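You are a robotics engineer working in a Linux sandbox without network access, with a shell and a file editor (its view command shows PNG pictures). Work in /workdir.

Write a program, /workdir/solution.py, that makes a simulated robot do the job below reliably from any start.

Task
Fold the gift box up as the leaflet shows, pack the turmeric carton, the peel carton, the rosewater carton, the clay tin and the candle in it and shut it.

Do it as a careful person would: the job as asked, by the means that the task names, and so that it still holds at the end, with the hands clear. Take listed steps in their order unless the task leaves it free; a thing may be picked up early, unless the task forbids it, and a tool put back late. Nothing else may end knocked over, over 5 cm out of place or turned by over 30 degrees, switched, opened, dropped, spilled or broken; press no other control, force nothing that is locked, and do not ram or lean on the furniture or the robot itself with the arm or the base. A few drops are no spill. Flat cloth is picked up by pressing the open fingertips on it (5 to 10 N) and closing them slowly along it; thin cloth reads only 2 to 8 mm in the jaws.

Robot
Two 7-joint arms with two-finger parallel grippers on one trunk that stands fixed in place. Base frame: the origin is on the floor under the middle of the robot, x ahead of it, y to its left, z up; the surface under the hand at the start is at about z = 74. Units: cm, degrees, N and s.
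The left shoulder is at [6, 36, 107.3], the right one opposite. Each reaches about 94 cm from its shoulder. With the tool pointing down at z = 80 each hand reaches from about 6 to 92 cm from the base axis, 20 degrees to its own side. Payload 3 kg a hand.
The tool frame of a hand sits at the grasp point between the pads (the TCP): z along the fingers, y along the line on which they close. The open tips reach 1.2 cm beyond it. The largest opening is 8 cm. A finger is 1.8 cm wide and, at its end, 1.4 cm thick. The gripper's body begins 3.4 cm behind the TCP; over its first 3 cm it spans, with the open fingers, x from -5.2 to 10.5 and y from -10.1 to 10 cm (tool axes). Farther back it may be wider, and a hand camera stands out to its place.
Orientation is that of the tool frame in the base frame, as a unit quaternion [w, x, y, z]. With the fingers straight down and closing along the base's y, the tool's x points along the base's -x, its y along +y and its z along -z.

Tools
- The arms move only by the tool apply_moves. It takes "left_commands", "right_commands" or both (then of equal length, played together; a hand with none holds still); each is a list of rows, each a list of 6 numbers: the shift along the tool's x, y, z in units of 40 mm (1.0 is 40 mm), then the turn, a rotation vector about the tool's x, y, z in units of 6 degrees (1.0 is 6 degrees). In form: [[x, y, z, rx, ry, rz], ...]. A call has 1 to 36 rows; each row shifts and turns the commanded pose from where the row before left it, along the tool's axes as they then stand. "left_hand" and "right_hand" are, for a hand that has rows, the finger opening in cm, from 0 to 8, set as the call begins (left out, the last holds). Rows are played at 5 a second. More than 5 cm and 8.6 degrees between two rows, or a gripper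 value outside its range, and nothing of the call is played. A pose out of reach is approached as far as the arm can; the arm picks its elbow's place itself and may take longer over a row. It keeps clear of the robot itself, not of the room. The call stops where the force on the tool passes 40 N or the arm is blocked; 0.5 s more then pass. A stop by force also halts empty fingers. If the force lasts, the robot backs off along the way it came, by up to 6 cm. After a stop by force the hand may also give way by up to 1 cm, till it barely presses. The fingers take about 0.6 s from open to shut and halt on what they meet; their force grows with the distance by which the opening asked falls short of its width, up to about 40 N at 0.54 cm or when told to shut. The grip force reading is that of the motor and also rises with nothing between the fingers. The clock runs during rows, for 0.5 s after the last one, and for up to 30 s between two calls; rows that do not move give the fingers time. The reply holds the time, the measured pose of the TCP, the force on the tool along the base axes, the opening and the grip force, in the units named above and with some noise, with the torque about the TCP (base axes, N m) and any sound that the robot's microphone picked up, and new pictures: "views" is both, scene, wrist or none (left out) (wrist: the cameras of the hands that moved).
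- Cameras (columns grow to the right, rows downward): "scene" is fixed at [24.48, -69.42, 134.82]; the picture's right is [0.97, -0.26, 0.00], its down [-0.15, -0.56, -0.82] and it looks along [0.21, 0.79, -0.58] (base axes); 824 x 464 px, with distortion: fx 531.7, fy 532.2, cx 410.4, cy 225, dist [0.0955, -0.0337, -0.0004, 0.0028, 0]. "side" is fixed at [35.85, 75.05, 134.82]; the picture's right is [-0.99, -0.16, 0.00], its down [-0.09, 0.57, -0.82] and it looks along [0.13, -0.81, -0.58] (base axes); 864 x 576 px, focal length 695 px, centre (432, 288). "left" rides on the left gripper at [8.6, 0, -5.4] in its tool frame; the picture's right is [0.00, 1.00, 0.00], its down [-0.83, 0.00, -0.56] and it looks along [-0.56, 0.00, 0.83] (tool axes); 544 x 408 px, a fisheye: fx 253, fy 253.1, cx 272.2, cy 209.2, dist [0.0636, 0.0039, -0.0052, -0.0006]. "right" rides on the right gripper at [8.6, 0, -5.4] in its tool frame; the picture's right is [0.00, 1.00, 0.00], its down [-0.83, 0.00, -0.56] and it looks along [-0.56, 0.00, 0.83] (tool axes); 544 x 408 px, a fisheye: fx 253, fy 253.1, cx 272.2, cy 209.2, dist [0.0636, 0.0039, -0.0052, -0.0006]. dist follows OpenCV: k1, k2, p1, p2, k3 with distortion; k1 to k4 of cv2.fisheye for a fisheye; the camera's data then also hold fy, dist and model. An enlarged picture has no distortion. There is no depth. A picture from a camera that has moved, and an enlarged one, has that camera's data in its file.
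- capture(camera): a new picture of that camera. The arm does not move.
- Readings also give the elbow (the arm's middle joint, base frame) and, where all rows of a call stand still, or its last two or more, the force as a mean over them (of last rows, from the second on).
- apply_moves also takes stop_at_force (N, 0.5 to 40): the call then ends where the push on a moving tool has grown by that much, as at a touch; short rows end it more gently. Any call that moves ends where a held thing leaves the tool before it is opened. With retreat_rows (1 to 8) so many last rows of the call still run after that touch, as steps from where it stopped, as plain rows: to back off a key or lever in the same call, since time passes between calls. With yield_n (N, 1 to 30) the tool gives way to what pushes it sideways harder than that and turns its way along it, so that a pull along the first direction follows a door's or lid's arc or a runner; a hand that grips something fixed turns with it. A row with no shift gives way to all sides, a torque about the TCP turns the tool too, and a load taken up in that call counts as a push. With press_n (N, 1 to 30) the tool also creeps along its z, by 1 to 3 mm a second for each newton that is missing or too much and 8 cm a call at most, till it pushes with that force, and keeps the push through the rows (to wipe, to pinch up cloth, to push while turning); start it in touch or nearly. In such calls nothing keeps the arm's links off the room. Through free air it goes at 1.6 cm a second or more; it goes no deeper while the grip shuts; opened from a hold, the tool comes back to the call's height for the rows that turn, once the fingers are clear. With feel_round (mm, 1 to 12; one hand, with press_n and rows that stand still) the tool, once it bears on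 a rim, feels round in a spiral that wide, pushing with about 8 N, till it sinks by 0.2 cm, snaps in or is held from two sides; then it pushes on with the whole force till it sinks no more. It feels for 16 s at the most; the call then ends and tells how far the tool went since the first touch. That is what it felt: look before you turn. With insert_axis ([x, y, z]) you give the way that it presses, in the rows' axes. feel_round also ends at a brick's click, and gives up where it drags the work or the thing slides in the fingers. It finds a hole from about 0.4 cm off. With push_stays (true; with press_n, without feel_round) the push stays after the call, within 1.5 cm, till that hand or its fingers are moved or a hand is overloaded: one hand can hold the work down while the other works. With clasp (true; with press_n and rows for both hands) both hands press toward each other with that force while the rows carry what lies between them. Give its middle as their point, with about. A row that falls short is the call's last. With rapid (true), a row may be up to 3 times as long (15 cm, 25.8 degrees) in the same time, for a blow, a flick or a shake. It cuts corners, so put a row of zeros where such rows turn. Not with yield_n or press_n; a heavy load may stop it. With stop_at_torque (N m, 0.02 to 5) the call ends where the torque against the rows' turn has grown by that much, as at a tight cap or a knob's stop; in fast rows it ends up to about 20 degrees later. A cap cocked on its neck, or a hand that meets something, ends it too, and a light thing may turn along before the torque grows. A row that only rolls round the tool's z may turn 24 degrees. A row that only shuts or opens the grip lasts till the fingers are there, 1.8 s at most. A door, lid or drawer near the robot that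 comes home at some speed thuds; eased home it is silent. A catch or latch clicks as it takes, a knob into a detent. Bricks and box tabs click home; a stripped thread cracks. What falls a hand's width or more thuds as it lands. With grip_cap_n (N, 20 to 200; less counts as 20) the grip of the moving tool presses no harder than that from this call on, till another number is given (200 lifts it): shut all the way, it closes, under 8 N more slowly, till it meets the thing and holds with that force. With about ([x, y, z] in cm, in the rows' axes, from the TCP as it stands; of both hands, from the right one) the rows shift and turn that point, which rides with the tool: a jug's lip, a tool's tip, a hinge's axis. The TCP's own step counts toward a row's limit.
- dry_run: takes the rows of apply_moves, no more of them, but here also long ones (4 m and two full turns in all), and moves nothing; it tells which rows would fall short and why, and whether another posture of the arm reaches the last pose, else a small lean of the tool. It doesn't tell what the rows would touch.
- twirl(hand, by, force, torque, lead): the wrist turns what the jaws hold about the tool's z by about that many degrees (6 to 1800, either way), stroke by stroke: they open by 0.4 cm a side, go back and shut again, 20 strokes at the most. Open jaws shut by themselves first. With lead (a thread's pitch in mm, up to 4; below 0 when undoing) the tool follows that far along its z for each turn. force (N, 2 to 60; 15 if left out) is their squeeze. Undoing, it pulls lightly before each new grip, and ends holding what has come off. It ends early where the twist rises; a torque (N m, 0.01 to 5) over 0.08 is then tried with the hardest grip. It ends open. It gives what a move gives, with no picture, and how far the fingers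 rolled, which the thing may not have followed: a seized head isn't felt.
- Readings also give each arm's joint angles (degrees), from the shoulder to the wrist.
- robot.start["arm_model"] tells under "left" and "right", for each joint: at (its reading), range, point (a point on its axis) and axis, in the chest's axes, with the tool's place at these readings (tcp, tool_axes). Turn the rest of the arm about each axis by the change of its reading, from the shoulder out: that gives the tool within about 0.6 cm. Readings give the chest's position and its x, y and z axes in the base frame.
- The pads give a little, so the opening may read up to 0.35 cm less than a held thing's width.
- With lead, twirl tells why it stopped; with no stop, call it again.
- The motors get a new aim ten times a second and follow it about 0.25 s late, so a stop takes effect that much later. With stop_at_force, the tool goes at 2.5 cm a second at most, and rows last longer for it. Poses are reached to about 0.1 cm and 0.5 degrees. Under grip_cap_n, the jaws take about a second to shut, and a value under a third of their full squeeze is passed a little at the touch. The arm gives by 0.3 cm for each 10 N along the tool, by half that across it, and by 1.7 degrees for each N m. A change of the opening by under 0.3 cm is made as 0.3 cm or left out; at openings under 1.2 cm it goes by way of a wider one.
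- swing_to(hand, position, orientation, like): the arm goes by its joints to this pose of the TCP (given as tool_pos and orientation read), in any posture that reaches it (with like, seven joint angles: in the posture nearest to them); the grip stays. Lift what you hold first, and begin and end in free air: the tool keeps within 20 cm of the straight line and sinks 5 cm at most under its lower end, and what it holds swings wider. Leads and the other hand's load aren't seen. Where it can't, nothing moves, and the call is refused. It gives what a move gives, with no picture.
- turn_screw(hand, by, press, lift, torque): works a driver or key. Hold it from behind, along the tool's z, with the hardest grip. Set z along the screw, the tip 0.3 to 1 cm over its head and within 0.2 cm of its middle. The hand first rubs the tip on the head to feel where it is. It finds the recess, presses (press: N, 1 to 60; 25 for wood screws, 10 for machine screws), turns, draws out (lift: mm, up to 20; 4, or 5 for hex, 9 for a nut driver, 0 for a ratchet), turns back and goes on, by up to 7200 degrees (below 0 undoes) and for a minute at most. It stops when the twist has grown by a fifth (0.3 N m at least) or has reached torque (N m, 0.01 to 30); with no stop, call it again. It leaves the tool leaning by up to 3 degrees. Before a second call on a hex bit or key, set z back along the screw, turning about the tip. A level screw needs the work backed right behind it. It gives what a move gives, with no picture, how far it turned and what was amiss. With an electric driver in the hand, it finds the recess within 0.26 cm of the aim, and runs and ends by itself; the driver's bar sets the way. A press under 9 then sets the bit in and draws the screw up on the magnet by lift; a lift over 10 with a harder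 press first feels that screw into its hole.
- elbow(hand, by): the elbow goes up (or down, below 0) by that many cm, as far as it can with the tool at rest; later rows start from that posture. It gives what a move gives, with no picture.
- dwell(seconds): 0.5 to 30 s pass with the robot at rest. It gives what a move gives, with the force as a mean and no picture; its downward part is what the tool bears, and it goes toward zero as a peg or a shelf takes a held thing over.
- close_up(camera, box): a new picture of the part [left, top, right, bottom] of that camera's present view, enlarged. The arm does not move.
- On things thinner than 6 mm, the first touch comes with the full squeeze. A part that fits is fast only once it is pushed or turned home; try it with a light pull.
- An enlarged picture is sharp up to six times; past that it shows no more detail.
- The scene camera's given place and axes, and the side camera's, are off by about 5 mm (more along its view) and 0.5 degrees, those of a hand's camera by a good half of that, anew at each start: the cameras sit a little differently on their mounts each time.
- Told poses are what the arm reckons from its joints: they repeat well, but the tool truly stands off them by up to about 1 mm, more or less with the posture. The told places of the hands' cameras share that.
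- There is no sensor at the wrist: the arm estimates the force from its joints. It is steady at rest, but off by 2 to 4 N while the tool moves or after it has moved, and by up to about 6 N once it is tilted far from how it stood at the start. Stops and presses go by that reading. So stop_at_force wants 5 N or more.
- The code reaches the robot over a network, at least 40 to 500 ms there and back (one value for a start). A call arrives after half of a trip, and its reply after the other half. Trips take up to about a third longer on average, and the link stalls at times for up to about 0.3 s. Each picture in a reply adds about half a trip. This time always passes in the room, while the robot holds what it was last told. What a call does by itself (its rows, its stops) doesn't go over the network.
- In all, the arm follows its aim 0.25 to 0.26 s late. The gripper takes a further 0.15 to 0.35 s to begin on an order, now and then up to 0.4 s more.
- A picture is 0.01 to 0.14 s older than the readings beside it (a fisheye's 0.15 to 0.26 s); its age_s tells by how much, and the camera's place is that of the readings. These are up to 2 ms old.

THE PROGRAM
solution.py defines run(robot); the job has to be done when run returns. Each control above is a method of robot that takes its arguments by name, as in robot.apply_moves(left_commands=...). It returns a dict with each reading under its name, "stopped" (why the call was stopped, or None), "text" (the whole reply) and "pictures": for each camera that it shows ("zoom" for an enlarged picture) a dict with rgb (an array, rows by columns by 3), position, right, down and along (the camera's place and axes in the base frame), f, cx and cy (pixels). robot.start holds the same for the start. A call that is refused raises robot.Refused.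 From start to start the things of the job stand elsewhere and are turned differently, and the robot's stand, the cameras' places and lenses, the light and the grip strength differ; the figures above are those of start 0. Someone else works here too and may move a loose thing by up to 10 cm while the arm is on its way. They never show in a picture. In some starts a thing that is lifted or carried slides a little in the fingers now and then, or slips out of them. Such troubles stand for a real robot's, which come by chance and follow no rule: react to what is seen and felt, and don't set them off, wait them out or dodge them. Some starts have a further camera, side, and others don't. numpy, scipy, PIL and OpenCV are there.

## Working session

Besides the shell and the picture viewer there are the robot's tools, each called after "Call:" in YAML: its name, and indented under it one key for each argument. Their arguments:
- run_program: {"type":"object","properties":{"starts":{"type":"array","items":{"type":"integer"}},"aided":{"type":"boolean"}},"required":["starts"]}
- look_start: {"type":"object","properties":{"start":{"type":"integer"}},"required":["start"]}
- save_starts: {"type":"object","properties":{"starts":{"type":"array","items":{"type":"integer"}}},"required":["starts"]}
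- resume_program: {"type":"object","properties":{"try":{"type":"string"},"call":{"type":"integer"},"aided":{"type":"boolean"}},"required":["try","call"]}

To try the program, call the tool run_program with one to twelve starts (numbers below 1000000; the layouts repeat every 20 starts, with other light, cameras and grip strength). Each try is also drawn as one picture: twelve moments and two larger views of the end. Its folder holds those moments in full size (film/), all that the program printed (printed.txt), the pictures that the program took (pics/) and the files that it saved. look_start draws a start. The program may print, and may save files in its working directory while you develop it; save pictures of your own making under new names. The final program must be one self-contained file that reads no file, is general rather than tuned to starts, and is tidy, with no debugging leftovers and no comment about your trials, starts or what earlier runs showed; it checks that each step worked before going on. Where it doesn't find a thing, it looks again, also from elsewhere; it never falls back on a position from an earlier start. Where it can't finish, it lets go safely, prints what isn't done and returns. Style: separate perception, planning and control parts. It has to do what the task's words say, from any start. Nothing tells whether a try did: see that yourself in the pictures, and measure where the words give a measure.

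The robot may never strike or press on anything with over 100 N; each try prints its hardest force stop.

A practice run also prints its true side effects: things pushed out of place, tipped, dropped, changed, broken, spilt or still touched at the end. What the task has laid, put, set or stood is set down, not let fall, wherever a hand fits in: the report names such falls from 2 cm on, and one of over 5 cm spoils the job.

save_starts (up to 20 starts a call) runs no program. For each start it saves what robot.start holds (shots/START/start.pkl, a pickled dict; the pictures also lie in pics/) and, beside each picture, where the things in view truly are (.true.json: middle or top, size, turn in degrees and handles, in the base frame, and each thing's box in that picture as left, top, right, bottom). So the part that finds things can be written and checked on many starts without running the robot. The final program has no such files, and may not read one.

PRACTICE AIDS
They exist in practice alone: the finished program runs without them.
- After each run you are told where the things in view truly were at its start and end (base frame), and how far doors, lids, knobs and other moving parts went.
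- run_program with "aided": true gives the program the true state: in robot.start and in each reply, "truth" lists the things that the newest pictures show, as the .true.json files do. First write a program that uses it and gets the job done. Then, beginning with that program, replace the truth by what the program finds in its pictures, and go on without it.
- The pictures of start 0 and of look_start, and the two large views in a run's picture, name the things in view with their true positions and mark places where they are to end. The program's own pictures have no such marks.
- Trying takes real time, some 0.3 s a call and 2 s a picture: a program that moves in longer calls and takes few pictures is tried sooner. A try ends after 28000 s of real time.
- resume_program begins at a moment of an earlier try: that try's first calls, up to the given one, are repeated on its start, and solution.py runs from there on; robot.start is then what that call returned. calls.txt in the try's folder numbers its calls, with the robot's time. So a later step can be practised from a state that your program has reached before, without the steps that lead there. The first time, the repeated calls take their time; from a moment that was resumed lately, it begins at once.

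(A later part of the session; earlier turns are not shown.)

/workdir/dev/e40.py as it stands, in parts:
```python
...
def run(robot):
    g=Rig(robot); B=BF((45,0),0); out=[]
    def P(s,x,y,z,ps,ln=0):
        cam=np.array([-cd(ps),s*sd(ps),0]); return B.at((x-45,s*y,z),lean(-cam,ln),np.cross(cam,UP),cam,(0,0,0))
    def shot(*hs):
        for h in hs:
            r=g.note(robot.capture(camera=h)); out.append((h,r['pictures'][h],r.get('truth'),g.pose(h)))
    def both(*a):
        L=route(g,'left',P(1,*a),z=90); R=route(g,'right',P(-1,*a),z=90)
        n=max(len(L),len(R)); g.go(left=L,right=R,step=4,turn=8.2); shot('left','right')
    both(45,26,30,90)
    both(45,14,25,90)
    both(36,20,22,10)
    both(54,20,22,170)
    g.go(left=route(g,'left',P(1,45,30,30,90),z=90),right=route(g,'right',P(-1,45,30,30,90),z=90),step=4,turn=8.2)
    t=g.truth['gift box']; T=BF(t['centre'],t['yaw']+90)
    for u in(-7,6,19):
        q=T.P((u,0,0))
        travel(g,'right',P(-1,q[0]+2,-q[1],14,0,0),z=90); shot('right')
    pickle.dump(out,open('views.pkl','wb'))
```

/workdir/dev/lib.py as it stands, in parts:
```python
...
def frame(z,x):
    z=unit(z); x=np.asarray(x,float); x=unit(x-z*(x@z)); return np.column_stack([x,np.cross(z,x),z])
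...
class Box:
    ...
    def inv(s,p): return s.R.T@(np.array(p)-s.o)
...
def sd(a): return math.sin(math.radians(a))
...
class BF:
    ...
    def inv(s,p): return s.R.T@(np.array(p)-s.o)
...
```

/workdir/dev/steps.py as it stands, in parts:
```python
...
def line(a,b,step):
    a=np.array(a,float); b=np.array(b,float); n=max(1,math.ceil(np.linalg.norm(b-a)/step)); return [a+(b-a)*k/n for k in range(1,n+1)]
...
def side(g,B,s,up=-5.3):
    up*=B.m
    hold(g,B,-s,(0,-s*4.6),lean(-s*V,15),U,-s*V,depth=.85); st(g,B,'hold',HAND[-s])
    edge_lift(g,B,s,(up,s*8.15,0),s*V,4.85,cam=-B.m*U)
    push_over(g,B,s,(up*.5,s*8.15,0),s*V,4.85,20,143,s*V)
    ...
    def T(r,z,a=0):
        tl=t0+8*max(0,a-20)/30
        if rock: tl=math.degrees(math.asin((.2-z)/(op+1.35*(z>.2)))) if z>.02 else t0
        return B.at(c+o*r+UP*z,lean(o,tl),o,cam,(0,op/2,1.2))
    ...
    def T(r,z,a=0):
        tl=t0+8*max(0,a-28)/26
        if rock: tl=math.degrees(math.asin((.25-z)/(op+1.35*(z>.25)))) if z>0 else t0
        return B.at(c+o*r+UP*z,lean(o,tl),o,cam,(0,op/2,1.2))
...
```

View /workdir/v/m.png

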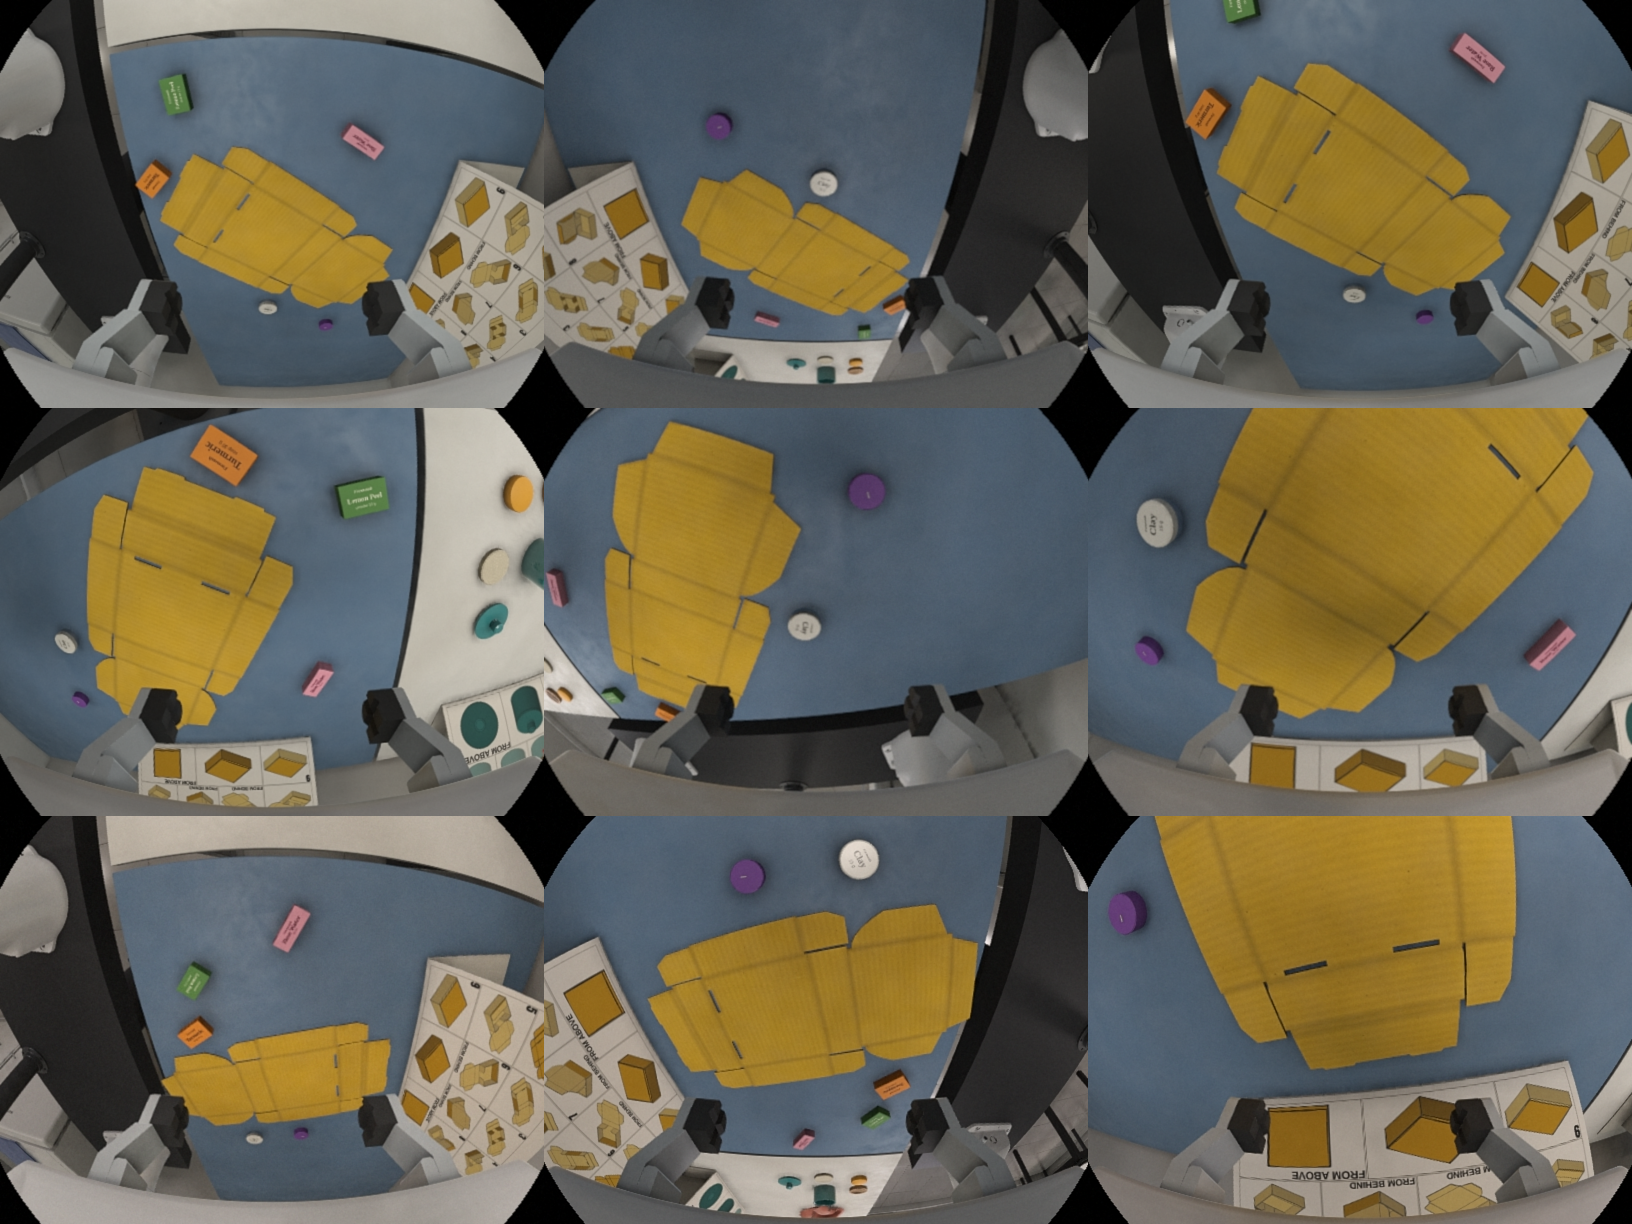

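```bash
mkdir -p /workdir/src && cd /workdir && cat > src/a_head.py <<'E'
"""Fold a die-cut gift box, pack five things into it and shut it.

Lengths are in cm, angles in degrees, forces in N. The box frame has its origin
on the table under the middle of the box's floor, u toward the lid, v to the
left of that and z up. A side s is +1 for the left and -1 for the right.
"""
import math

import cv2
import numpy as np
from scipy import ndimage
from scipy.spatial.transform import Rotation

# ======================================================================= geometry

TABLE_Z = 74.0
HAND = {1: "left", -1: "right"}
U, V, UP = np.eye(3)


class Failed(Exception):
    """A step did not work."""


def sin(deg):
    return math.sin(math.radians(deg))


def cos(deg):
    return math.cos(math.radians(deg))


def wrap(deg, period=360):
    return (deg + period / 2) % period - period / 2


def unit(vector):
    vector = np.asarray(vector, float)
    return vector / np.linalg.norm(vector)


def turn(axis, deg):
    """Rotation matrix about an axis."""
    return cv2.Rodrigues(unit(axis) * math.radians(deg))[0]


def rotation_vector(R):
    return np.degrees(Rotation.from_matrix(R).as_rotvec())


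def axes(z, x):
    """Orientation with this z axis and the x axis nearest to x."""
    z = unit(z)
    x = unit(x - z * (x @ z))
    return np.column_stack([x, np.cross(z, x), z])


def lean(toward, deg):
    """Direction of fingers that point down while the wrist leans toward a side."""
    return -UP * cos(deg) - unit(toward) * sin(deg)


class Frame:
    """A place and heading on the table."""

    def __init__(self, x, y, heading, z=TABLE_Z):
        self.x, self.y, self.heading = x, y, wrap(heading)
        self.origin = np.array([x, y, z], float)
        self.R = turn(UP, heading)

    def world(self, points):
        return self.origin + np.asarray(points, float) @ self.R.T

    def local(self, points):
        return (np.asarray(points, float) - self.origin) @ self.R

    def offset(self, other):
        """How far and by how many degrees another frame stands off this one."""
        return math.hypot(other.x - self.x, other.y - self.y), abs(wrap(other.heading - self.heading))

    def tool(self, point, fingers, closing, camera, spot=(0, 0, 1.2)):
        """Tool pose that puts a spot of the hand at a point of this frame.

        The fingers point along `fingers` and close along `closing`, the hand's
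        camera stands on the side `camera`. The spot is measured from the TCP
        toward the camera, along `closing` and along the fingers.
        """
        z = unit(fingers)
        y = unit(closing - z * (closing @ z))
        x = np.cross(y, z)
        if x @ camera < 0:
            x = -x
        tcp = np.asarray(point, float) - spot[0] * x - spot[1] * y - spot[2] * z
        return self.world(tcp), axes(self.R @ z, self.R @ x)


# The blank. Each panel: name, parent, a point of its crease, the direction in
# which it lies from the crease when flat, and its outline (u, v) when flat.
CARD = 0.3
HALF_U, HALF_V = 7.4, 8.15
SIDE_HEIGHT, EAR_U = 4.85, 7.06
BACK_HEIGHT, LID_LENGTH, FLAP_LENGTH = 4.8, 13.78, 3.92
WING_V, WING_WIDTH = 7.7, 4.1


def both_sides(half):
    return half + [(u, -v) for u, v in reversed(half)]


def side_panels(s):
    def on_side(outline):
        return [(u, s * v) for u, v in outline]

    name = HAND[s]
    return [
        (f"{name} side", "floor", (0, s * HALF_V), s * V,
         on_side([(-7.06, 8.15), (7.06, 8.15), (7.06, 13.0), (-7.06, 13.0)])),
        (f"{name} front ear", f"{name} side", (-EAR_U, 0), -U,
         on_side([(-7.06, 8.5), (-7.06, 12.8), (-10.9, 12.8), (-12.93, 11.8), (-12.93, 8.5)])),
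        (f"{name} back ear", f"{name} side", (EAR_U, 0), U,
         on_side([(7.06, 8.5), (7.06, 12.8), (10.45, 12.8), (12.46, 11.8), (12.46, 8.5)])),
        (f"{name} wing", "lid", (0, s * WING_V), s * V,
         on_side([(12.8, 7.7), (13.3, 9.3), (14.7, 10.9), (17.0, 11.8), (23.7, 11.8), (25.2, 7.7)])),
    ]


PANELS = [
    ("floor", None, None, None, both_sides([(-7.4, 8.15), (7.4, 8.15)])),
    ("front wall", "floor", (-7.4, 0), -U, both_sides([(-12.26, 8.2), (-7.4, 8.2)])),
    ("wall top", "front wall", (-12.26, 0), -U, both_sides([(-12.85, 7.8), (-12.26, 7.8)])),
    ("inner wall", "wall top", (-12.85, 0), -U,
     both_sides([(-17.45, 2.8), (-17.8, 3.0), (-17.8, 6.0), (-17.45, 6.2), (-17.45, 7.8), (-12.85, 7.8)])),
    ("back wall", "floor", (7.4, 0), U, both_sides([(7.4, 8.2), (12.2, 8.2)])),
    ("lid", "back wall", (12.2, 0), U, both_sides([(12.2, 7.8), (25.98, 7.8)])),
    ("flap", "lid", (25.98, 0), U, both_sides([(25.98, 7.3), (29.9, 6.15)])),
] + side_panels(1) + side_panels(-1)
E
cat > src/b_see.py <<'E'


# ===================================================================== perception


class View:
    """A picture of a hand camera, with what is known of the camera's place."""

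    def __init__(self, hand, picture):
        self.hand = hand
        self.rgb = picture["rgb"].astype(np.float32)
        self.told_position = np.array(picture["position"], float)
        self.told_axes = np.array([picture["right"], picture["down"], picture["along"]], float)
        self.focal = np.array([picture["f"], picture["fy"]])
        self.centre = np.array([picture["cx"], picture["cy"]])
        self.distortion = np.array(picture["dist"], float)
        self.mount(np.zeros(6))
        red, green, blue = np.moveaxis(cv2.GaussianBlur(self.rgb, (0, 0), 0.7), 2, 0)
        level = red + green + blue + 12
        self.yellow = (self.rgb[..., 0] + self.rgb[..., 1]) / 2 - self.rgb[..., 2]
        self.card = ((red - blue) / level > 0.24) & (green > 0.62 * red) & (green < red)
        self.table = ((blue - red) / level > 0.055) & (green > 1.06 * red) & (blue > green)

    def mount(self, error):
        """Take in the camera's shift and turn on its mount, in its own axes."""
        self.position = self.told_position + error[:3] @ self.told_axes
        self.axes = cv2.Rodrigues(np.radians(error[3:]))[0] @ self.told_axes

    def project(self, points):
        """Pixels of points; those outside the field of view get negative ones."""
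        ray = (points - self.position) @ self.axes.T
        radius = np.hypot(ray[..., 0], ray[..., 1]) + 1e-9
        angle = np.arctan2(radius, ray[..., 2])
        near = np.minimum(angle, 1.4)
        bent = angle * np.polyval([*self.distortion[::-1], 1], near**2)
        return self.centre + self.focal * ray[..., :2] * (bent / radius)[..., None]

    def sample(self, layer, pixels):
        """Values of a picture-sized array at pixels, zero outside of it."""
        flat = pixels.reshape(-1, 2).T
        values = ndimage.map_coordinates(layer.astype(np.float32), flat[::-1], order=1)
        return values.reshape(pixels.shape[:-1])


class Blank:
    """Jointed model of the box; its state maps x, y, heading and creases to values."""

    CREASES = [panel[0] for panel in PANELS[1:]]

    def __init__(self, spacing=0.45):
        points, tangents, self.rings, start = [], [], [], 0
        self.spans = {}
        for name, _, _, _, outline in PANELS:
            corners = np.array(outline, float)
            if np.sum(corners[:, 0] * np.roll(corners[:, 1], -1) - corners[:, 1] * np.roll(corners[:, 0], -1)) < 0:
                corners = corners[::-1]
            ring, along = [], []
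            for a, b in zip(corners, np.roll(corners, -1, 0)):
                count = max(1, round(np.linalg.norm(b - a) / spacing))
                ring += [a] + [a + (b - a) * (k + 0.5) / count for k in range(count)]
                along += [(0, 0)] + [unit(b - a)] * count
            for z in (0, CARD):
                self.rings.append(np.arange(len(points), len(points) + len(ring)))
                points += [(*p, z) for p in ring]
                tangents += [(*t, 0) for t in along]
            self.spans[name] = slice(start, len(points))
            start = len(points)
        self.flat, self.tangents = np.array(points), np.array(tangents, float)
        self.on_edge = np.abs(self.tangents).sum(1) > 0

    @classmethod
    def state(cls, frame):
        return {"x": frame.x, "y": frame.y, "heading": frame.heading, **dict.fromkeys(cls.CREASES, 0.0)}

    @staticmethod
    def placements(state):
        """For each panel the rotation and shift from the flat blank to the base frame."""
        placed = {"floor": (turn(UP, state["heading"]), np.array([state["x"], state["y"], TABLE_Z]))}
        for name, parent, crease, outward, _ in PANELS[1:]:
            R, shift = placed[parent]
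            fold, pivot = turn(np.cross(outward, UP), state[name]), np.array([*crease, CARD / 2])
            placed[name] = R @ fold, shift + R @ (pivot - fold @ pivot)
        return placed

    def points(self, state, flat=None):
        flat = self.flat if flat is None else flat
        result = np.empty_like(flat)
        for name, (R, shift) in self.placements(state).items():
            result[self.spans[name]] = flat[self.spans[name]] @ R.T + shift
        return result

    def cover(self, view, pixels, scale=1):
        """Mask of where the model stands in a view."""
        mask = np.zeros(np.array(view.card.shape) * scale, np.uint8)
        fixed = np.round(((pixels + 0.5) * scale - 0.5) * 16).astype(np.int32)
        for low, high in zip(self.rings[::2], self.rings[1::2]):
            for ring in (fixed[low], fixed[high]):
                cv2.fillPoly(mask, [ring], 1, shift=4)
            rim = np.stack([fixed[low], fixed[high], np.roll(fixed[high], 1, 0), np.roll(fixed[low], 1, 0)], 1)
            for quad in rim:
                cv2.fillConvexPoly(mask, quad, 1, shift=4)
        return mask

    def outline(self, view, state):
        """Model points on the silhouette: their numbers, pixels and outward normals."""
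        pixels = view.project(self.points(state))
        along = view.project(self.points(state, self.flat + 0.1 * self.tangents)) - pixels
        length = np.linalg.norm(along, axis=1)
        normals = along[:, ::-1] * (1, -1) / np.maximum(length, 1e-9)[:, None]
        mask = self.cover(view, pixels, 3)

        def covered(reach):
            return view.sample(mask, (pixels + normals * reach + 0.5) * 3 - 0.5) > 0.5

        ahead, behind = covered(0.6) | covered(2.0) | covered(3.5), covered(-0.6) | covered(-2.0) | covered(-3.5)
        normals[ahead] *= -1
        inside = np.all((pixels > 3) & (pixels < np.array(view.card.shape[::-1]) - 4), 1)
        keep = np.flatnonzero((ahead != behind) & inside & self.on_edge & (length > 0.08))
        return keep, pixels[keep], normals[keep]


def find_edges(view, pixels, normals, reach):
    """How far along each normal the card gives way to the table (nan where it doesn't)."""
    steps = np.arange(-reach - 3, reach + 3.1, 0.5)
    rays = pixels[:, None] + normals[:, None] * steps[:, None]
    yellow, card, table = (view.sample(layer, rays) for layer in (view.yellow, view.card, view.table))
    inner, outer = yellow[:, :-12], yellow[:, 12:]
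    middle = (inner + outer) / 2
    before, after = yellow[:, 6:-6], yellow[:, 7:-5]
    crossing = (before >= middle) & (after < middle) & (card[:, :-12] > 0.6) & (table[:, 12:] > 0.6)
    place = steps[6:-6] + 0.5 * (before - middle) / np.maximum(before - after, 1e-6)
    distance = np.where(crossing, np.abs(place), np.inf)
    best = distance.argmin(1)
    rows = np.arange(len(pixels))
    return np.where(np.isfinite(distance[rows, best]), place[rows, best], np.nan)


class Fitter:
    """Fits the box, and if asked the cameras' mounts, to silhouettes on the table."""

    MOUNT_SPREAD = np.array([0.3, 0.3, 0.3, 0.35, 0.35, 0.35])
    PIXEL_SPREAD = 1.5

    def __init__(self):
        self.blank = Blank()
        self.mounts = {hand: np.zeros(6) for hand in HAND.values()}

    def fit(self, views, state, spread, reaches=(14, 8, 4, 3, 2), calibrate=False):
        """Refine the values named in spread, each known to about that much.

        Returns the new state and how well each of those values is now known.
        """
        names = list(spread)
        hands = list(self.mounts) if calibrate else []
        start = np.concatenate([[state[n] for n in names]] + [self.mounts[h] for h in hands])
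        prior = np.concatenate([list(spread.values())] + [self.MOUNT_SPREAD for _ in hands])
        values = start.copy()

        def take(values):
            for k, hand in enumerate(hands):
                self.mounts[hand] = values[len(names) + 6 * k:][:6].copy()
            for view in views:
                view.mount(self.mounts[view.hand])
            return {**state, **dict(zip(names, values))}

        for reach in reaches:
            matches = []
            for view in views:
                numbers, pixels, normals = self.blank.outline(view, take(values))
                gap = find_edges(view, pixels, normals, reach)
                found = np.isfinite(gap)
                matches.append((view, numbers[found], (pixels + normals * gap[:, None])[found], normals[found]))

            def errors(values):
                points = self.blank.points(take(values))
                return np.concatenate([((view.project(points[numbers]) - edges) * normals).sum(1)
                                       for view, numbers, edges, normals in matches])

            error = errors(values)
            slope = np.column_stack([(errors(values + 0.01 * e) - error) / 0.01 for e in np.eye(len(values))])
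            step = np.zeros(len(values))
            for _ in range(4):
                weight = 1 / (1 + ((error + slope @ step) / (0.3 * reach)) ** 2) / self.PIXEL_SPREAD**2
                normal = slope.T @ (slope * weight[:, None]) + np.diag(prior**-2)
                step = -np.linalg.solve(normal, slope.T @ (error * weight) + (values - start) / prior**2)
            values = values + step
        return take(values), dict(zip(names, np.sqrt(np.diag(np.linalg.inv(normal)))))
E
cat > dev/t1.py <<'E'
import sys,pickle,time; sys.path.insert(0,'.')
exec(open('src/a_head.py').read()+open('src/b_see.py').read())
np.set_printoptions(precision=2,suppress=True,linewidth=200)
acc={}
for n in(0,2,7,17):
    D=pickle.load(open(f'runs/052_start{n}/views.pkl','rb')); T={t['name']:t for d in D for t in d[2]}
    b=T['gift box']; hd=math.degrees(math.atan2(*(np.array(T['gift box lid flap']['centre'])-T['gift box inner wall']['centre'])[1::-1]))
    F=Fitter(); views=[View(d[0],d[1]) for d in D]; s0=Blank.state(Frame(*b['centre'][:2],hd))
    for sub in (views[:8],views):
        F=Fitter(); t=time.time(); s,sd=F.fit(sub,s0,dict(x=2,y=2,heading=5),calibrate=True,reaches=(8,4,3,2,2))
        print(n,[round(s[k]-s0[k],2) for k in('x','y','heading')],np.array(list(sd.values())),F.mounts,round(time.time()-t,1))
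    out=[]
    for v in views:
        i,p,nm=F.blank.outline(v,s); g=find_edges(v,p,nm,6); ok=np.isfinite(g)
        s1,_=F.fit([v],s,dict(x=2,y=2,heading=5),reaches=(3,2))
        out.append(f"{ok.sum()}/{len(g)} {np.nanmedian(g):.2f} {np.nanmedian(abs(g)):.2f} ({s1['x']-s['x']:.2f} {s1['y']-s['y']:.2f})")
        P=F.blank.points(s); out_=np.cross(F.blank.tangents,UP)
        k=((v.project(F.blank.points(s,F.blank.flat+.1*out_))[i]-p)*nm).sum(1)/.1
        for a,gg,kk in zip(i[ok],g[ok],k[ok]):
            if kk>6: acc.setdefault(a,[]).append(gg/kk)
    print('  ',' | '.join(out))
im=np.full((560,1960,3),255,np.uint8); px=lambda u,v:(int((u+18.5)*40),int((13.6-v)*40))
for p in PANELS: cv2.polylines(im,[np.array([px(*q) for q in p[4]])],True,(200,200,200))
for a,g in acc.items():
    q=F.blank.flat[a]+np.median(g)*out_[a]
    if len(g)>2: cv2.circle(im,px(q[0],abs(q[1])),2,(0,0,255) if q[1]>0 else (255,0,0),-1)
for u in range(-18,31,2): cv2.putText(im,str(u),(px(u,0)[0],555),0,.4,(0,0,0)); cv2.line(im,px(u,0),px(u,.3),(0,0,0))
cv2.imwrite('v/m.png',im)
E
python3 dev/t1.py
```

```text
0 [np.float64(0.15), np.float64(-0.05), np.float64(-0.53)] [0.02 0.01 0.06] {'left': array([ 0.15, -0.32,  0.05,  0.65,  0.28, -0.51]), 'right': array([ 0.04, -0.02,  0.04,  0.13, -0.07, -0.37])} 0.3
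0 [np.float64(0.18), np.float64(-0.07), np.float64(-0.32)] [0.01 0.01 0.04] {'left': array([ 0.08, -0.3 ,  0.07,  0.63,  0.16, -0.38]), 'right': array([-0.03,  0.21, -0.03, -0.14, -0.16, -0.15])} 0.4Traceback (most recent call last):
  File "/workdir/dev/t1.py", line 15, in <module>
    s1,_=F.fit([v],s,dict(x=2,y=2,heading=5),reaches=(3,2))
         ~~~~~^^^^^^^^^^^^^^^^^^^^^^^^^^^^^^^^^^^^^^^^^^^^^
  File "<string>", line 320, in fit
ValueError: Integers to negative integer powers are not allowed.
```

View /workdir/v/m.png

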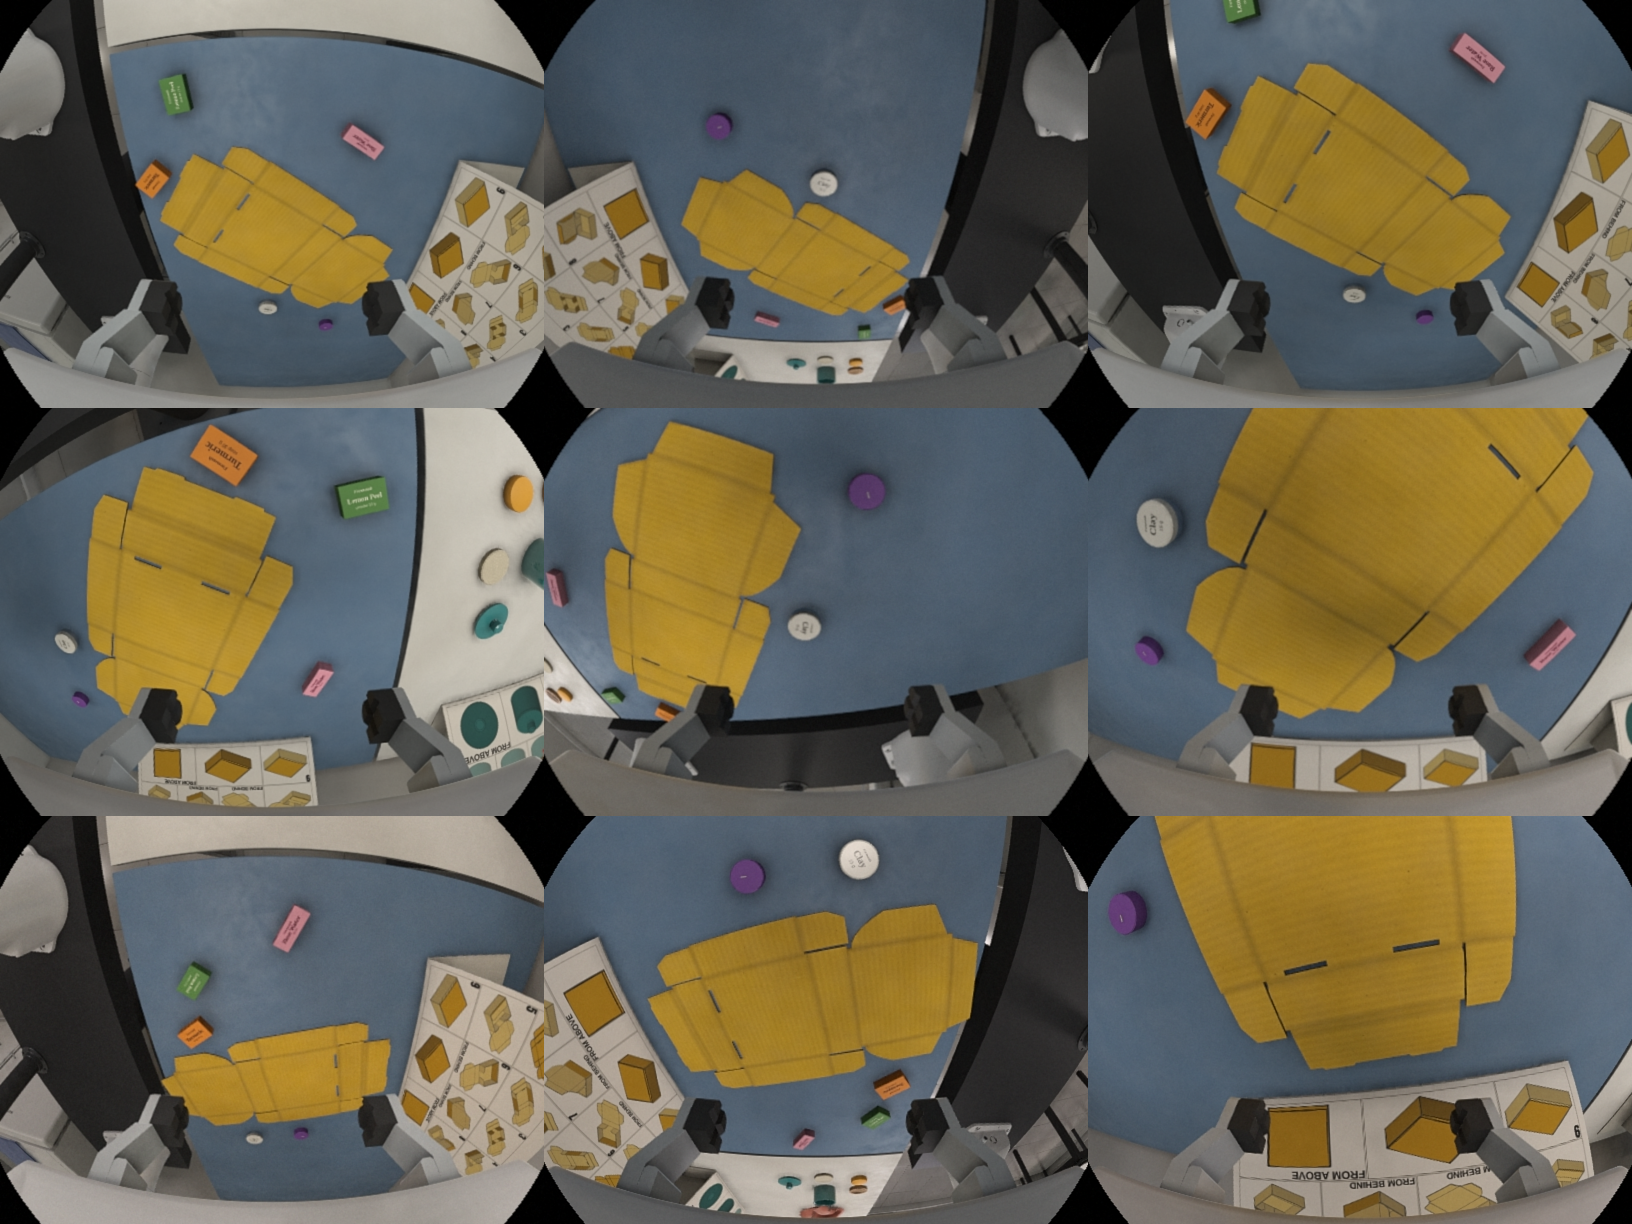

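```bash
cd /workdir && sed -i 's/np.diag(prior\*\*-2)/np.diag(1.0 \/ prior**2)/' src/b_see.py && sed -i "s/\[round(s\[k\]-s0\[k\],2) for k in('x','y','heading')\]/np.array([s[k]-s0[k] for k in('x','y','heading')])/" dev/t1.py && python3 dev/t1.py
```

```text
0 [ 0.15 -0.05 -0.53] [0.02 0.01 0.06] {'left': array([ 0.15, -0.32,  0.05,  0.65,  0.28, -0.51]), 'right': array([ 0.04, -0.02,  0.04,  0.13, -0.07, -0.37])} 0.3
0 [ 0.18 -0.07 -0.32] [0.01 0.01 0.04] {'left': array([ 0.08, -0.3 ,  0.07,  0.63,  0.16, -0.38]), 'right': array([-0.03,  0.21, -0.03, -0.14, -0.16, -0.15])} 0.4
   308/353 -0.13 0.33 (0.02 -0.06) | 290/342 -0.27 0.47 (-0.09 0.11) | 309/360 -0.23 0.37 (0.04 -0.01) | 299/347 -0.33 0.57 (-0.04 0.07) | 269/333 -0.45 0.60 (-0.04 -0.07) | 352/425 -0.14 0.31 (-0.11 -0.01) | 347/433 -0.12 0.21 (0.02 -0.00) | 291/357 -0.22 0.58 (0.01 0.17) | 271/328 0.28 0.43 (-0.19 -0.10) | 215/237 -0.09 0.19 (0.05 0.02) | 186/198 -0.37 0.45 (-0.03 0.07)
2 [-0.07 -0.   -0.26] [0.02 0.02 0.07] {'left': array([ 0.1 , -0.3 , -0.55,  0.15,  0.  , -0.04]), 'right': array([-0.03, -0.12,  0.07,  0.01, -0.25, -0.02])} 0.3
2 [-0.07 -0.   -0.26] [0.02 0.01 0.04] {'left': array([ 0.1 , -0.29, -0.55,  0.15,  0.  , -0.04]), 'right': array([ 0.07,  0.  ,  0.04, -0.16, -0.15, -0.02])} 0.5
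   204/320 -0.23 0.37 (0.02 -0.10) | 282/354 -0.30 0.42 (-0.03 0.06) | 212/322 -0.29 0.45 (0.05 -0.07) | 310/408 -0.22 0.42 (-0.08 -0.01) | 241/355 -0.35 0.42 (-0.07 -0.03) | 332/447 -0.23 0.27 (-0.00 0.04) | 240/383 -0.30 0.45 (0.01 0.06) | 266/351 -0.29 0.41 (0.07 0.02) | 148/161 -0.06 0.39 (0.14 0.04) | 216/266 0.02 0.34 (-0.04 -0.02) | 260/320 -0.08 0.30 (-0.02 -0.05)
7 [ 0.09 -0.05  0.07] [0.02 0.01 0.08] {'left': array([-0.15, -0.2 , -0.03,  0.14, -0.06,  0.07]), 'right': array([ 0.05, -0.04, -0.13,  0.03, -0.09,  0.25])} 0.3
7 [ 0.2  -0.09  0.3 ] [0.01 0.01 0.04] {'left': array([-0.22, -0.17, -0.06,  0.12, -0.19,  0.24]), 'right': array([ 0.03, -0.09, -0.15,  0.02, -0.12,  0.47])} 0.4
   256/329 -0.20 0.41 (0.07 -0.15) | 320/346 -0.28 0.43 (0.00 0.05) | 257/318 -0.30 0.43 (-0.10 -0.09) | 383/440 0.02 0.41 (0.02 -0.01) | 275/362 -0.22 0.38 (-0.03 0.04) | 404/461 -0.12 0.37 (-0.24 0.01) | 236/305 -0.59 0.76 (0.18 -0.07) | 311/379 -0.31 0.35 (0.01 0.04) | 267/334 0.17 0.30 (0.15 -0.02) | 207/231 0.18 0.57 (0.25 0.03) | 172/199 -0.19 0.29 (-0.00 -0.04)
17 [-0.04 -0.09  0.48] [0.02 0.01 0.06] {'left': array([-0.  , -0.33,  0.14,  0.3 , -0.18,  0.6 ]), 'right': array([-0.01, -0.25, -0.63,  0.21,  0.22,  0.51])} 0.3
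17 [ 0.1  -0.07  0.16] [0.01 0.01 0.04] {'left': array([ 0.24, -0.4 ,  0.13,  0.36, -0.03,  0.44]), 'right': array([-0.01,  0.01, -0.79, -0.09,  0.25,  0.13])} 0.4
   333/385 0.02 0.23 (-0.03 0.01) | 325/373 -0.24 0.35 (0.04 0.02) | 380/425 0.01 0.22 (-0.04 0.02) | 299/366 -0.16 0.28 (0.00 0.00) | 290/364 -0.28 0.44 (-0.23 0.17) | 269/320 -0.22 0.69 (-0.06 0.21) | 295/343 -0.44 0.77 (-0.09 -0.21) | 323/443 0.00 0.20 (0.02 0.00) | 270/331 0.29 0.41 (0.16 -0.09) | 219/261 -0.35 0.45 (-0.03 0.04) | 162/203 -0.22 0.28 (-0.01 -0.04)
```

View /workdir/v/m.png

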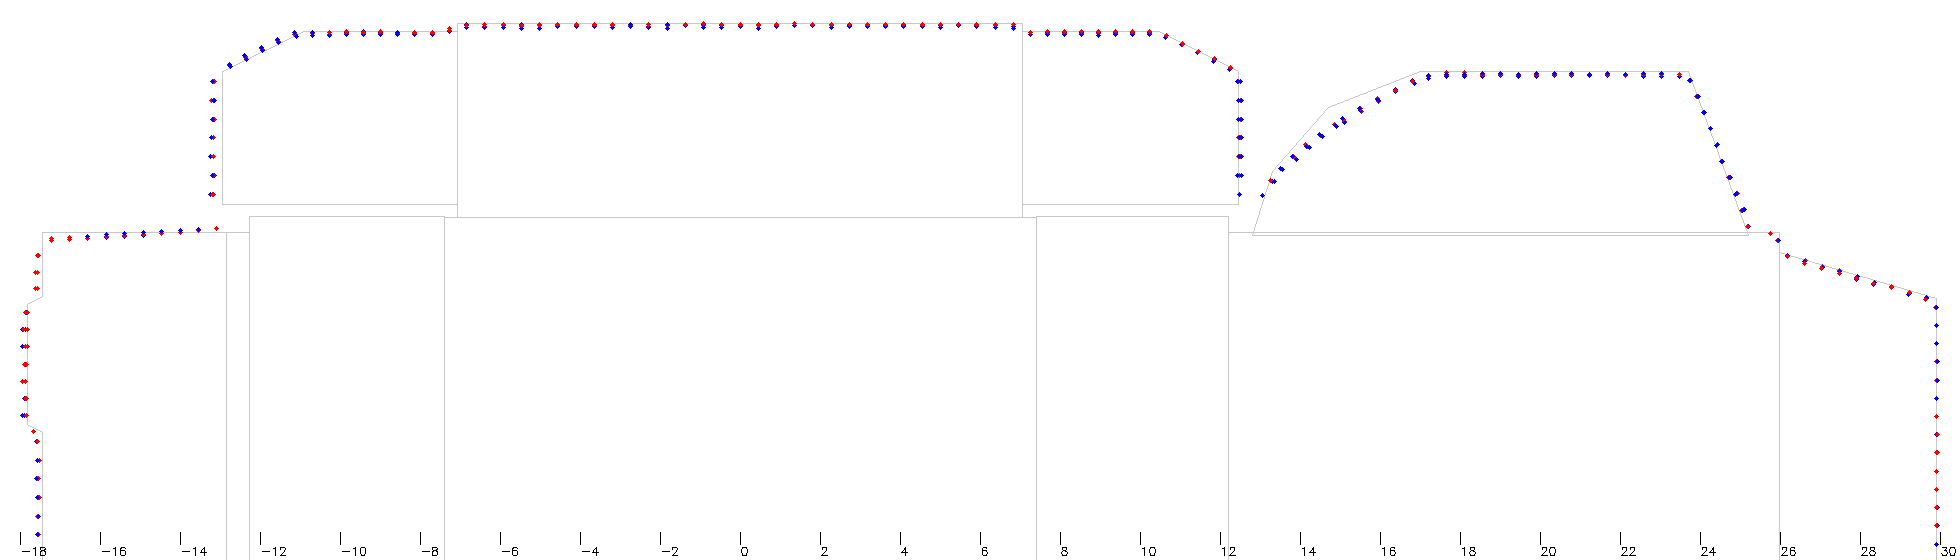

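```bash
cd /workdir && python3 - <<'E'
s=open('src/a_head.py').read()
s=s.replace("(-7.06, 12.8), (-10.9, 12.8), (-12.93, 11.8), (-12.93, 8.5)","(-7.06, 12.77), (-11.0, 12.77), (-13.06, 11.77), (-13.06, 8.5)")
s=s.replace("(7.06, 12.8), (10.45, 12.8), (12.46, 11.8), (12.46, 8.5)","(7.06, 12.77), (10.55, 12.77), (12.58, 11.77), (12.58, 8.5)")
s=s.replace("(12.8, 7.7), (13.3, 9.3), (14.7, 10.9), (17.0, 11.8), (23.7, 11.8), (25.2, 7.7)","(12.7, 7.7), (13.2, 8.8), (14.0, 9.7), (15.1, 10.55), (17.2, 11.75), (23.8, 11.75), (25.3, 7.7)")
s=s.replace("(-17.45, 2.8), (-17.8, 3.0), (-17.8, 6.0), (-17.45, 6.2), (-17.45, 7.8), (-12.85, 7.8)","(-17.45, 2.8), (-17.77, 3.1), (-17.77, 6.0), (-17.45, 6.3), (-17.45, 7.6), (-12.85, 7.9)")
s=s.replace("(25.98, 7.3), (29.9, 6.15)","(25.98, 7.3), (30.0, 6.1)").replace("(7.06, 13.0), (-7.06, 13.0)","(7.06, 12.97), (-7.06, 12.97)").replace("(-12.85, 7.8), (-12.26, 7.8)","(-12.85, 7.9), (-12.26, 7.9)")
open('src/a_head.py','w').write(s)
E
cat > dev/t2.py <<'E'
import sys,pickle,time; sys.path.insert(0,'.')
exec(open('src/a_head.py').read()+open('src/b_see.py').read())
from scipy.optimize import least_squares
np.set_printoptions(precision=2,suppress=True,linewidth=200)
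PIV={'left side':(0,8.15),'right side':(0,-8.15),'back wall':(7.4,0),'lid':(12.2,0),'lid flap':(25.98,0),'front wall':(-7.4,0),'wall top':(-12.26,0),'inner wall':(-12.85,0),'left lid wing':(19.1,7.7),'right lid wing':(19.1,-7.7),'left front ear':(-7.06,10.6),'right front ear':(-7.06,-10.6),'left back ear':(7.06,10.6),'right back ear':(7.06,-10.6)}
def truepose(T):
    b=T['gift box']; K=[k for k in PIV if 'gift box '+k in T]
    f=lambda x:np.concatenate([Frame(*x).world((*PIV[k],0))[:2]-T['gift box '+k]['pivot'][:2] for k in K]+[x[:2]-b['centre'][:2]])
    return least_squares(f,np.array([*b['centre'][:2],b['yaw']+90])).x
if __name__=='__main__':
  acc={}
  for n in(0,2,7,17):
    D=pickle.load(open(f'runs/052_start{n}/views.pkl','rb')); T={t['name']:t for d in D for t in d[2]}
    s0=Blank.state(Frame(*truepose(T))); views=[View(d[0],d[1]) for d in D]
    F=Fitter(); s,sd=F.fit(views,s0,dict(x=2,y=2,heading=5),calibrate=True,reaches=(8,4,3,2,2,2,2))
    print(n,np.array([s[k]-s0[k] for k in('x','y','heading')]),F.mounts)
    F=Fitter(); s,sd=F.fit(views,s0,dict(x=.001),calibrate=True,reaches=(8,4,3,2,2,2,2)); print('   fixed',F.mounts)
    for j,v in enumerate(views):
        base=F.mounts[v.hand]; v.mount(base)
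        i,p,nm=F.blank.outline(v,s); g=find_edges(v,p,nm,4); ok=np.isfinite(g); P=F.blank.points(s)[i[ok]]; e=(p+nm*g[:,None])[ok]; nn=nm[ok]
        def f(x): v.mount(base+x); return np.r_[((v.project(P)-e)*nn).sum(1),x*3]
        r=least_squares(f,np.zeros(6),loss='soft_l1',f_scale=.3)
        if n in(0,17): print('    ',j,v.hand[0],f"{np.nanmedian(abs(g)):.2f}->{np.median(abs(r.fun[:-6])):.2f}",r.x,D[j][1]['age_s'])
        g[ok]=-r.fun[:-6]; out_=np.cross(F.blank.tangents,UP)
        k=((v.project(F.blank.points(s,F.blank.flat+.1*out_))[i]-v.project(F.blank.points(s))[i])*nm).sum(1)/.1
        for a,gg,kk in zip(i[ok],g[ok],k[ok]):
            if kk>6: acc.setdefault((round(F.blank.flat[a][0]/2)*2,round(abs(F.blank.flat[a][1])/2)*2),[]).append(gg/kk)
  print({k:round(float(np.median(g)),2) for k,g in sorted(acc.items()) if len(g)>10 and abs(np.median(g))>.025})
E
python3 dev/t2.py
```

```text
0 [ 0.05 -0.08 -0.22] {'left': array([ 0.11, -0.28,  0.05,  0.58,  0.24, -0.35]), 'right': array([ 0.02,  0.16, -0.01, -0.08, -0.16, -0.06])}
   fixed {'left': array([-0.15, -0.3 ,  0.04,  0.53,  0.01, -0.26]), 'right': array([ 0.17,  0.1 , -0.04,  0.03, -0.08,  0.14])}
     0 l 0.19->0.11 [-0.02 -0.33  0.03  0.33 -0.02  0.07] 0.174
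     1 r 0.33->0.09 [-0.2  -0.44  0.21  0.51 -0.2  -0.15] 0.184
     2 l 0.24->0.13 [-0.01 -0.14 -0.06  0.17 -0.03  0.13] 0.176
     3 r 0.30->0.11 [-0.2  -0.28  0.13  0.47 -0.24 -0.11] 0.175
     4 l 0.45->0.09 [ 0.47 -0.16 -0.04  0.05  0.26  0.39] 0.162
     5 r 0.34->0.13 [-0.32  0.01  0.2  -0.1  -0.53 -0.24] 0.182
     6 l 0.23->0.13 [-0.    0.21  0.09 -0.07 -0.02  0.03] 0.163
     7 r 0.48->0.11 [-0.05 -0.    0.14 -0.06  0.17  0.14] 0.182
     8 r 0.38->0.10 [-0.2   0.05  0.05 -0.17 -0.39 -0.12] 0.165
     9 r 0.26->0.12 [-0.14 -0.   -0.01 -0.09 -0.31 -0.08] 0.161
     10 r 0.27->0.14 [-0.1  -0.01 -0.07  0.03 -0.27 -0.08] 0.18
2 [-0.   -0.02 -0.14] {'left': array([ 0.07, -0.3 , -0.58,  0.15, -0.02, -0.05]), 'right': array([ 0.06, -0.08,  0.04, -0.07, -0.16,  0.08])}
   fixed {'left': array([ 0.05, -0.31, -0.57,  0.15, -0.05, -0.  ]), 'right': array([ 0.09, -0.08,  0.04, -0.06, -0.15,  0.17])}
7 [ 0.03 -0.05  0.21] {'left': array([-0.21, -0.14, -0.1 ,  0.07, -0.13,  0.09]), 'right': array([-0.  , -0.09, -0.1 ,  0.04, -0.16,  0.41])}
   fixed {'left': array([-0.17, -0.17, -0.08,  0.09, -0.07,  0.01]), 'right': array([ 0.04, -0.14, -0.09,  0.13, -0.11,  0.25])}
17 [-0.   -0.03  0.23] {'left': array([ 0.04, -0.35,  0.14,  0.28, -0.16,  0.37]), 'right': array([-0.09, -0.03, -0.72, -0.05,  0.16,  0.13])}
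   fixed {'left': array([ 0.11, -0.38,  0.15,  0.31, -0.07,  0.22]), 'right': array([-0.07, -0.04, -0.7 , -0.03,  0.2 ,  0.03])}
     0 l 0.17->0.10 [ 0.15 -0.11  0.02  0.12  0.17 -0.11] 0.203
     1 r 0.27->0.13 [ 0.32 -0.35  0.13  0.38  0.3   0.05] 0.231
     2 l 0.15->0.12 [ 0.04 -0.01 -0.   -0.02  0.06 -0.02] 0.2
     3 r 0.21->0.12 [ 0.3  -0.15  0.05  0.2   0.37 -0.02] 0.238
     4 l 0.43->0.16 [-0.01  0.36 -0.06 -0.3  -0.09 -0.08] 0.18
     5 r 0.32->0.12 [-0.08 -0.39  0.13  0.36 -0.11 -0.33] 0.255
     6 l 0.74->0.15 [-0.42  0.06  0.05 -0.09 -0.31 -0.25] 0.178
     7 r 0.25->0.12 [ 0.17  0.17  0.1  -0.25  0.24  0.06] 0.253
     8 r 0.21->0.15 [-0.02 -0.01  0.02  0.02  0.02 -0.11] 0.237
     9 r 0.41->0.20 [-0.02  0.01 -0.07  0.07  0.11 -0.11] 0.245
     10 r 0.28->0.18 [-0.01 -0.05 -0.06  0.04  0.01 -0.13] 0.236
{(14, 8): 0.04, (14, 10): 0.05, (16, 10): 0.03, (18, 12): -0.03, (24, 8): 0.06, (24, 10): 0.03, (26, 8): 0.04, (28, 6): -0.03, (30, 6): -0.03}
```

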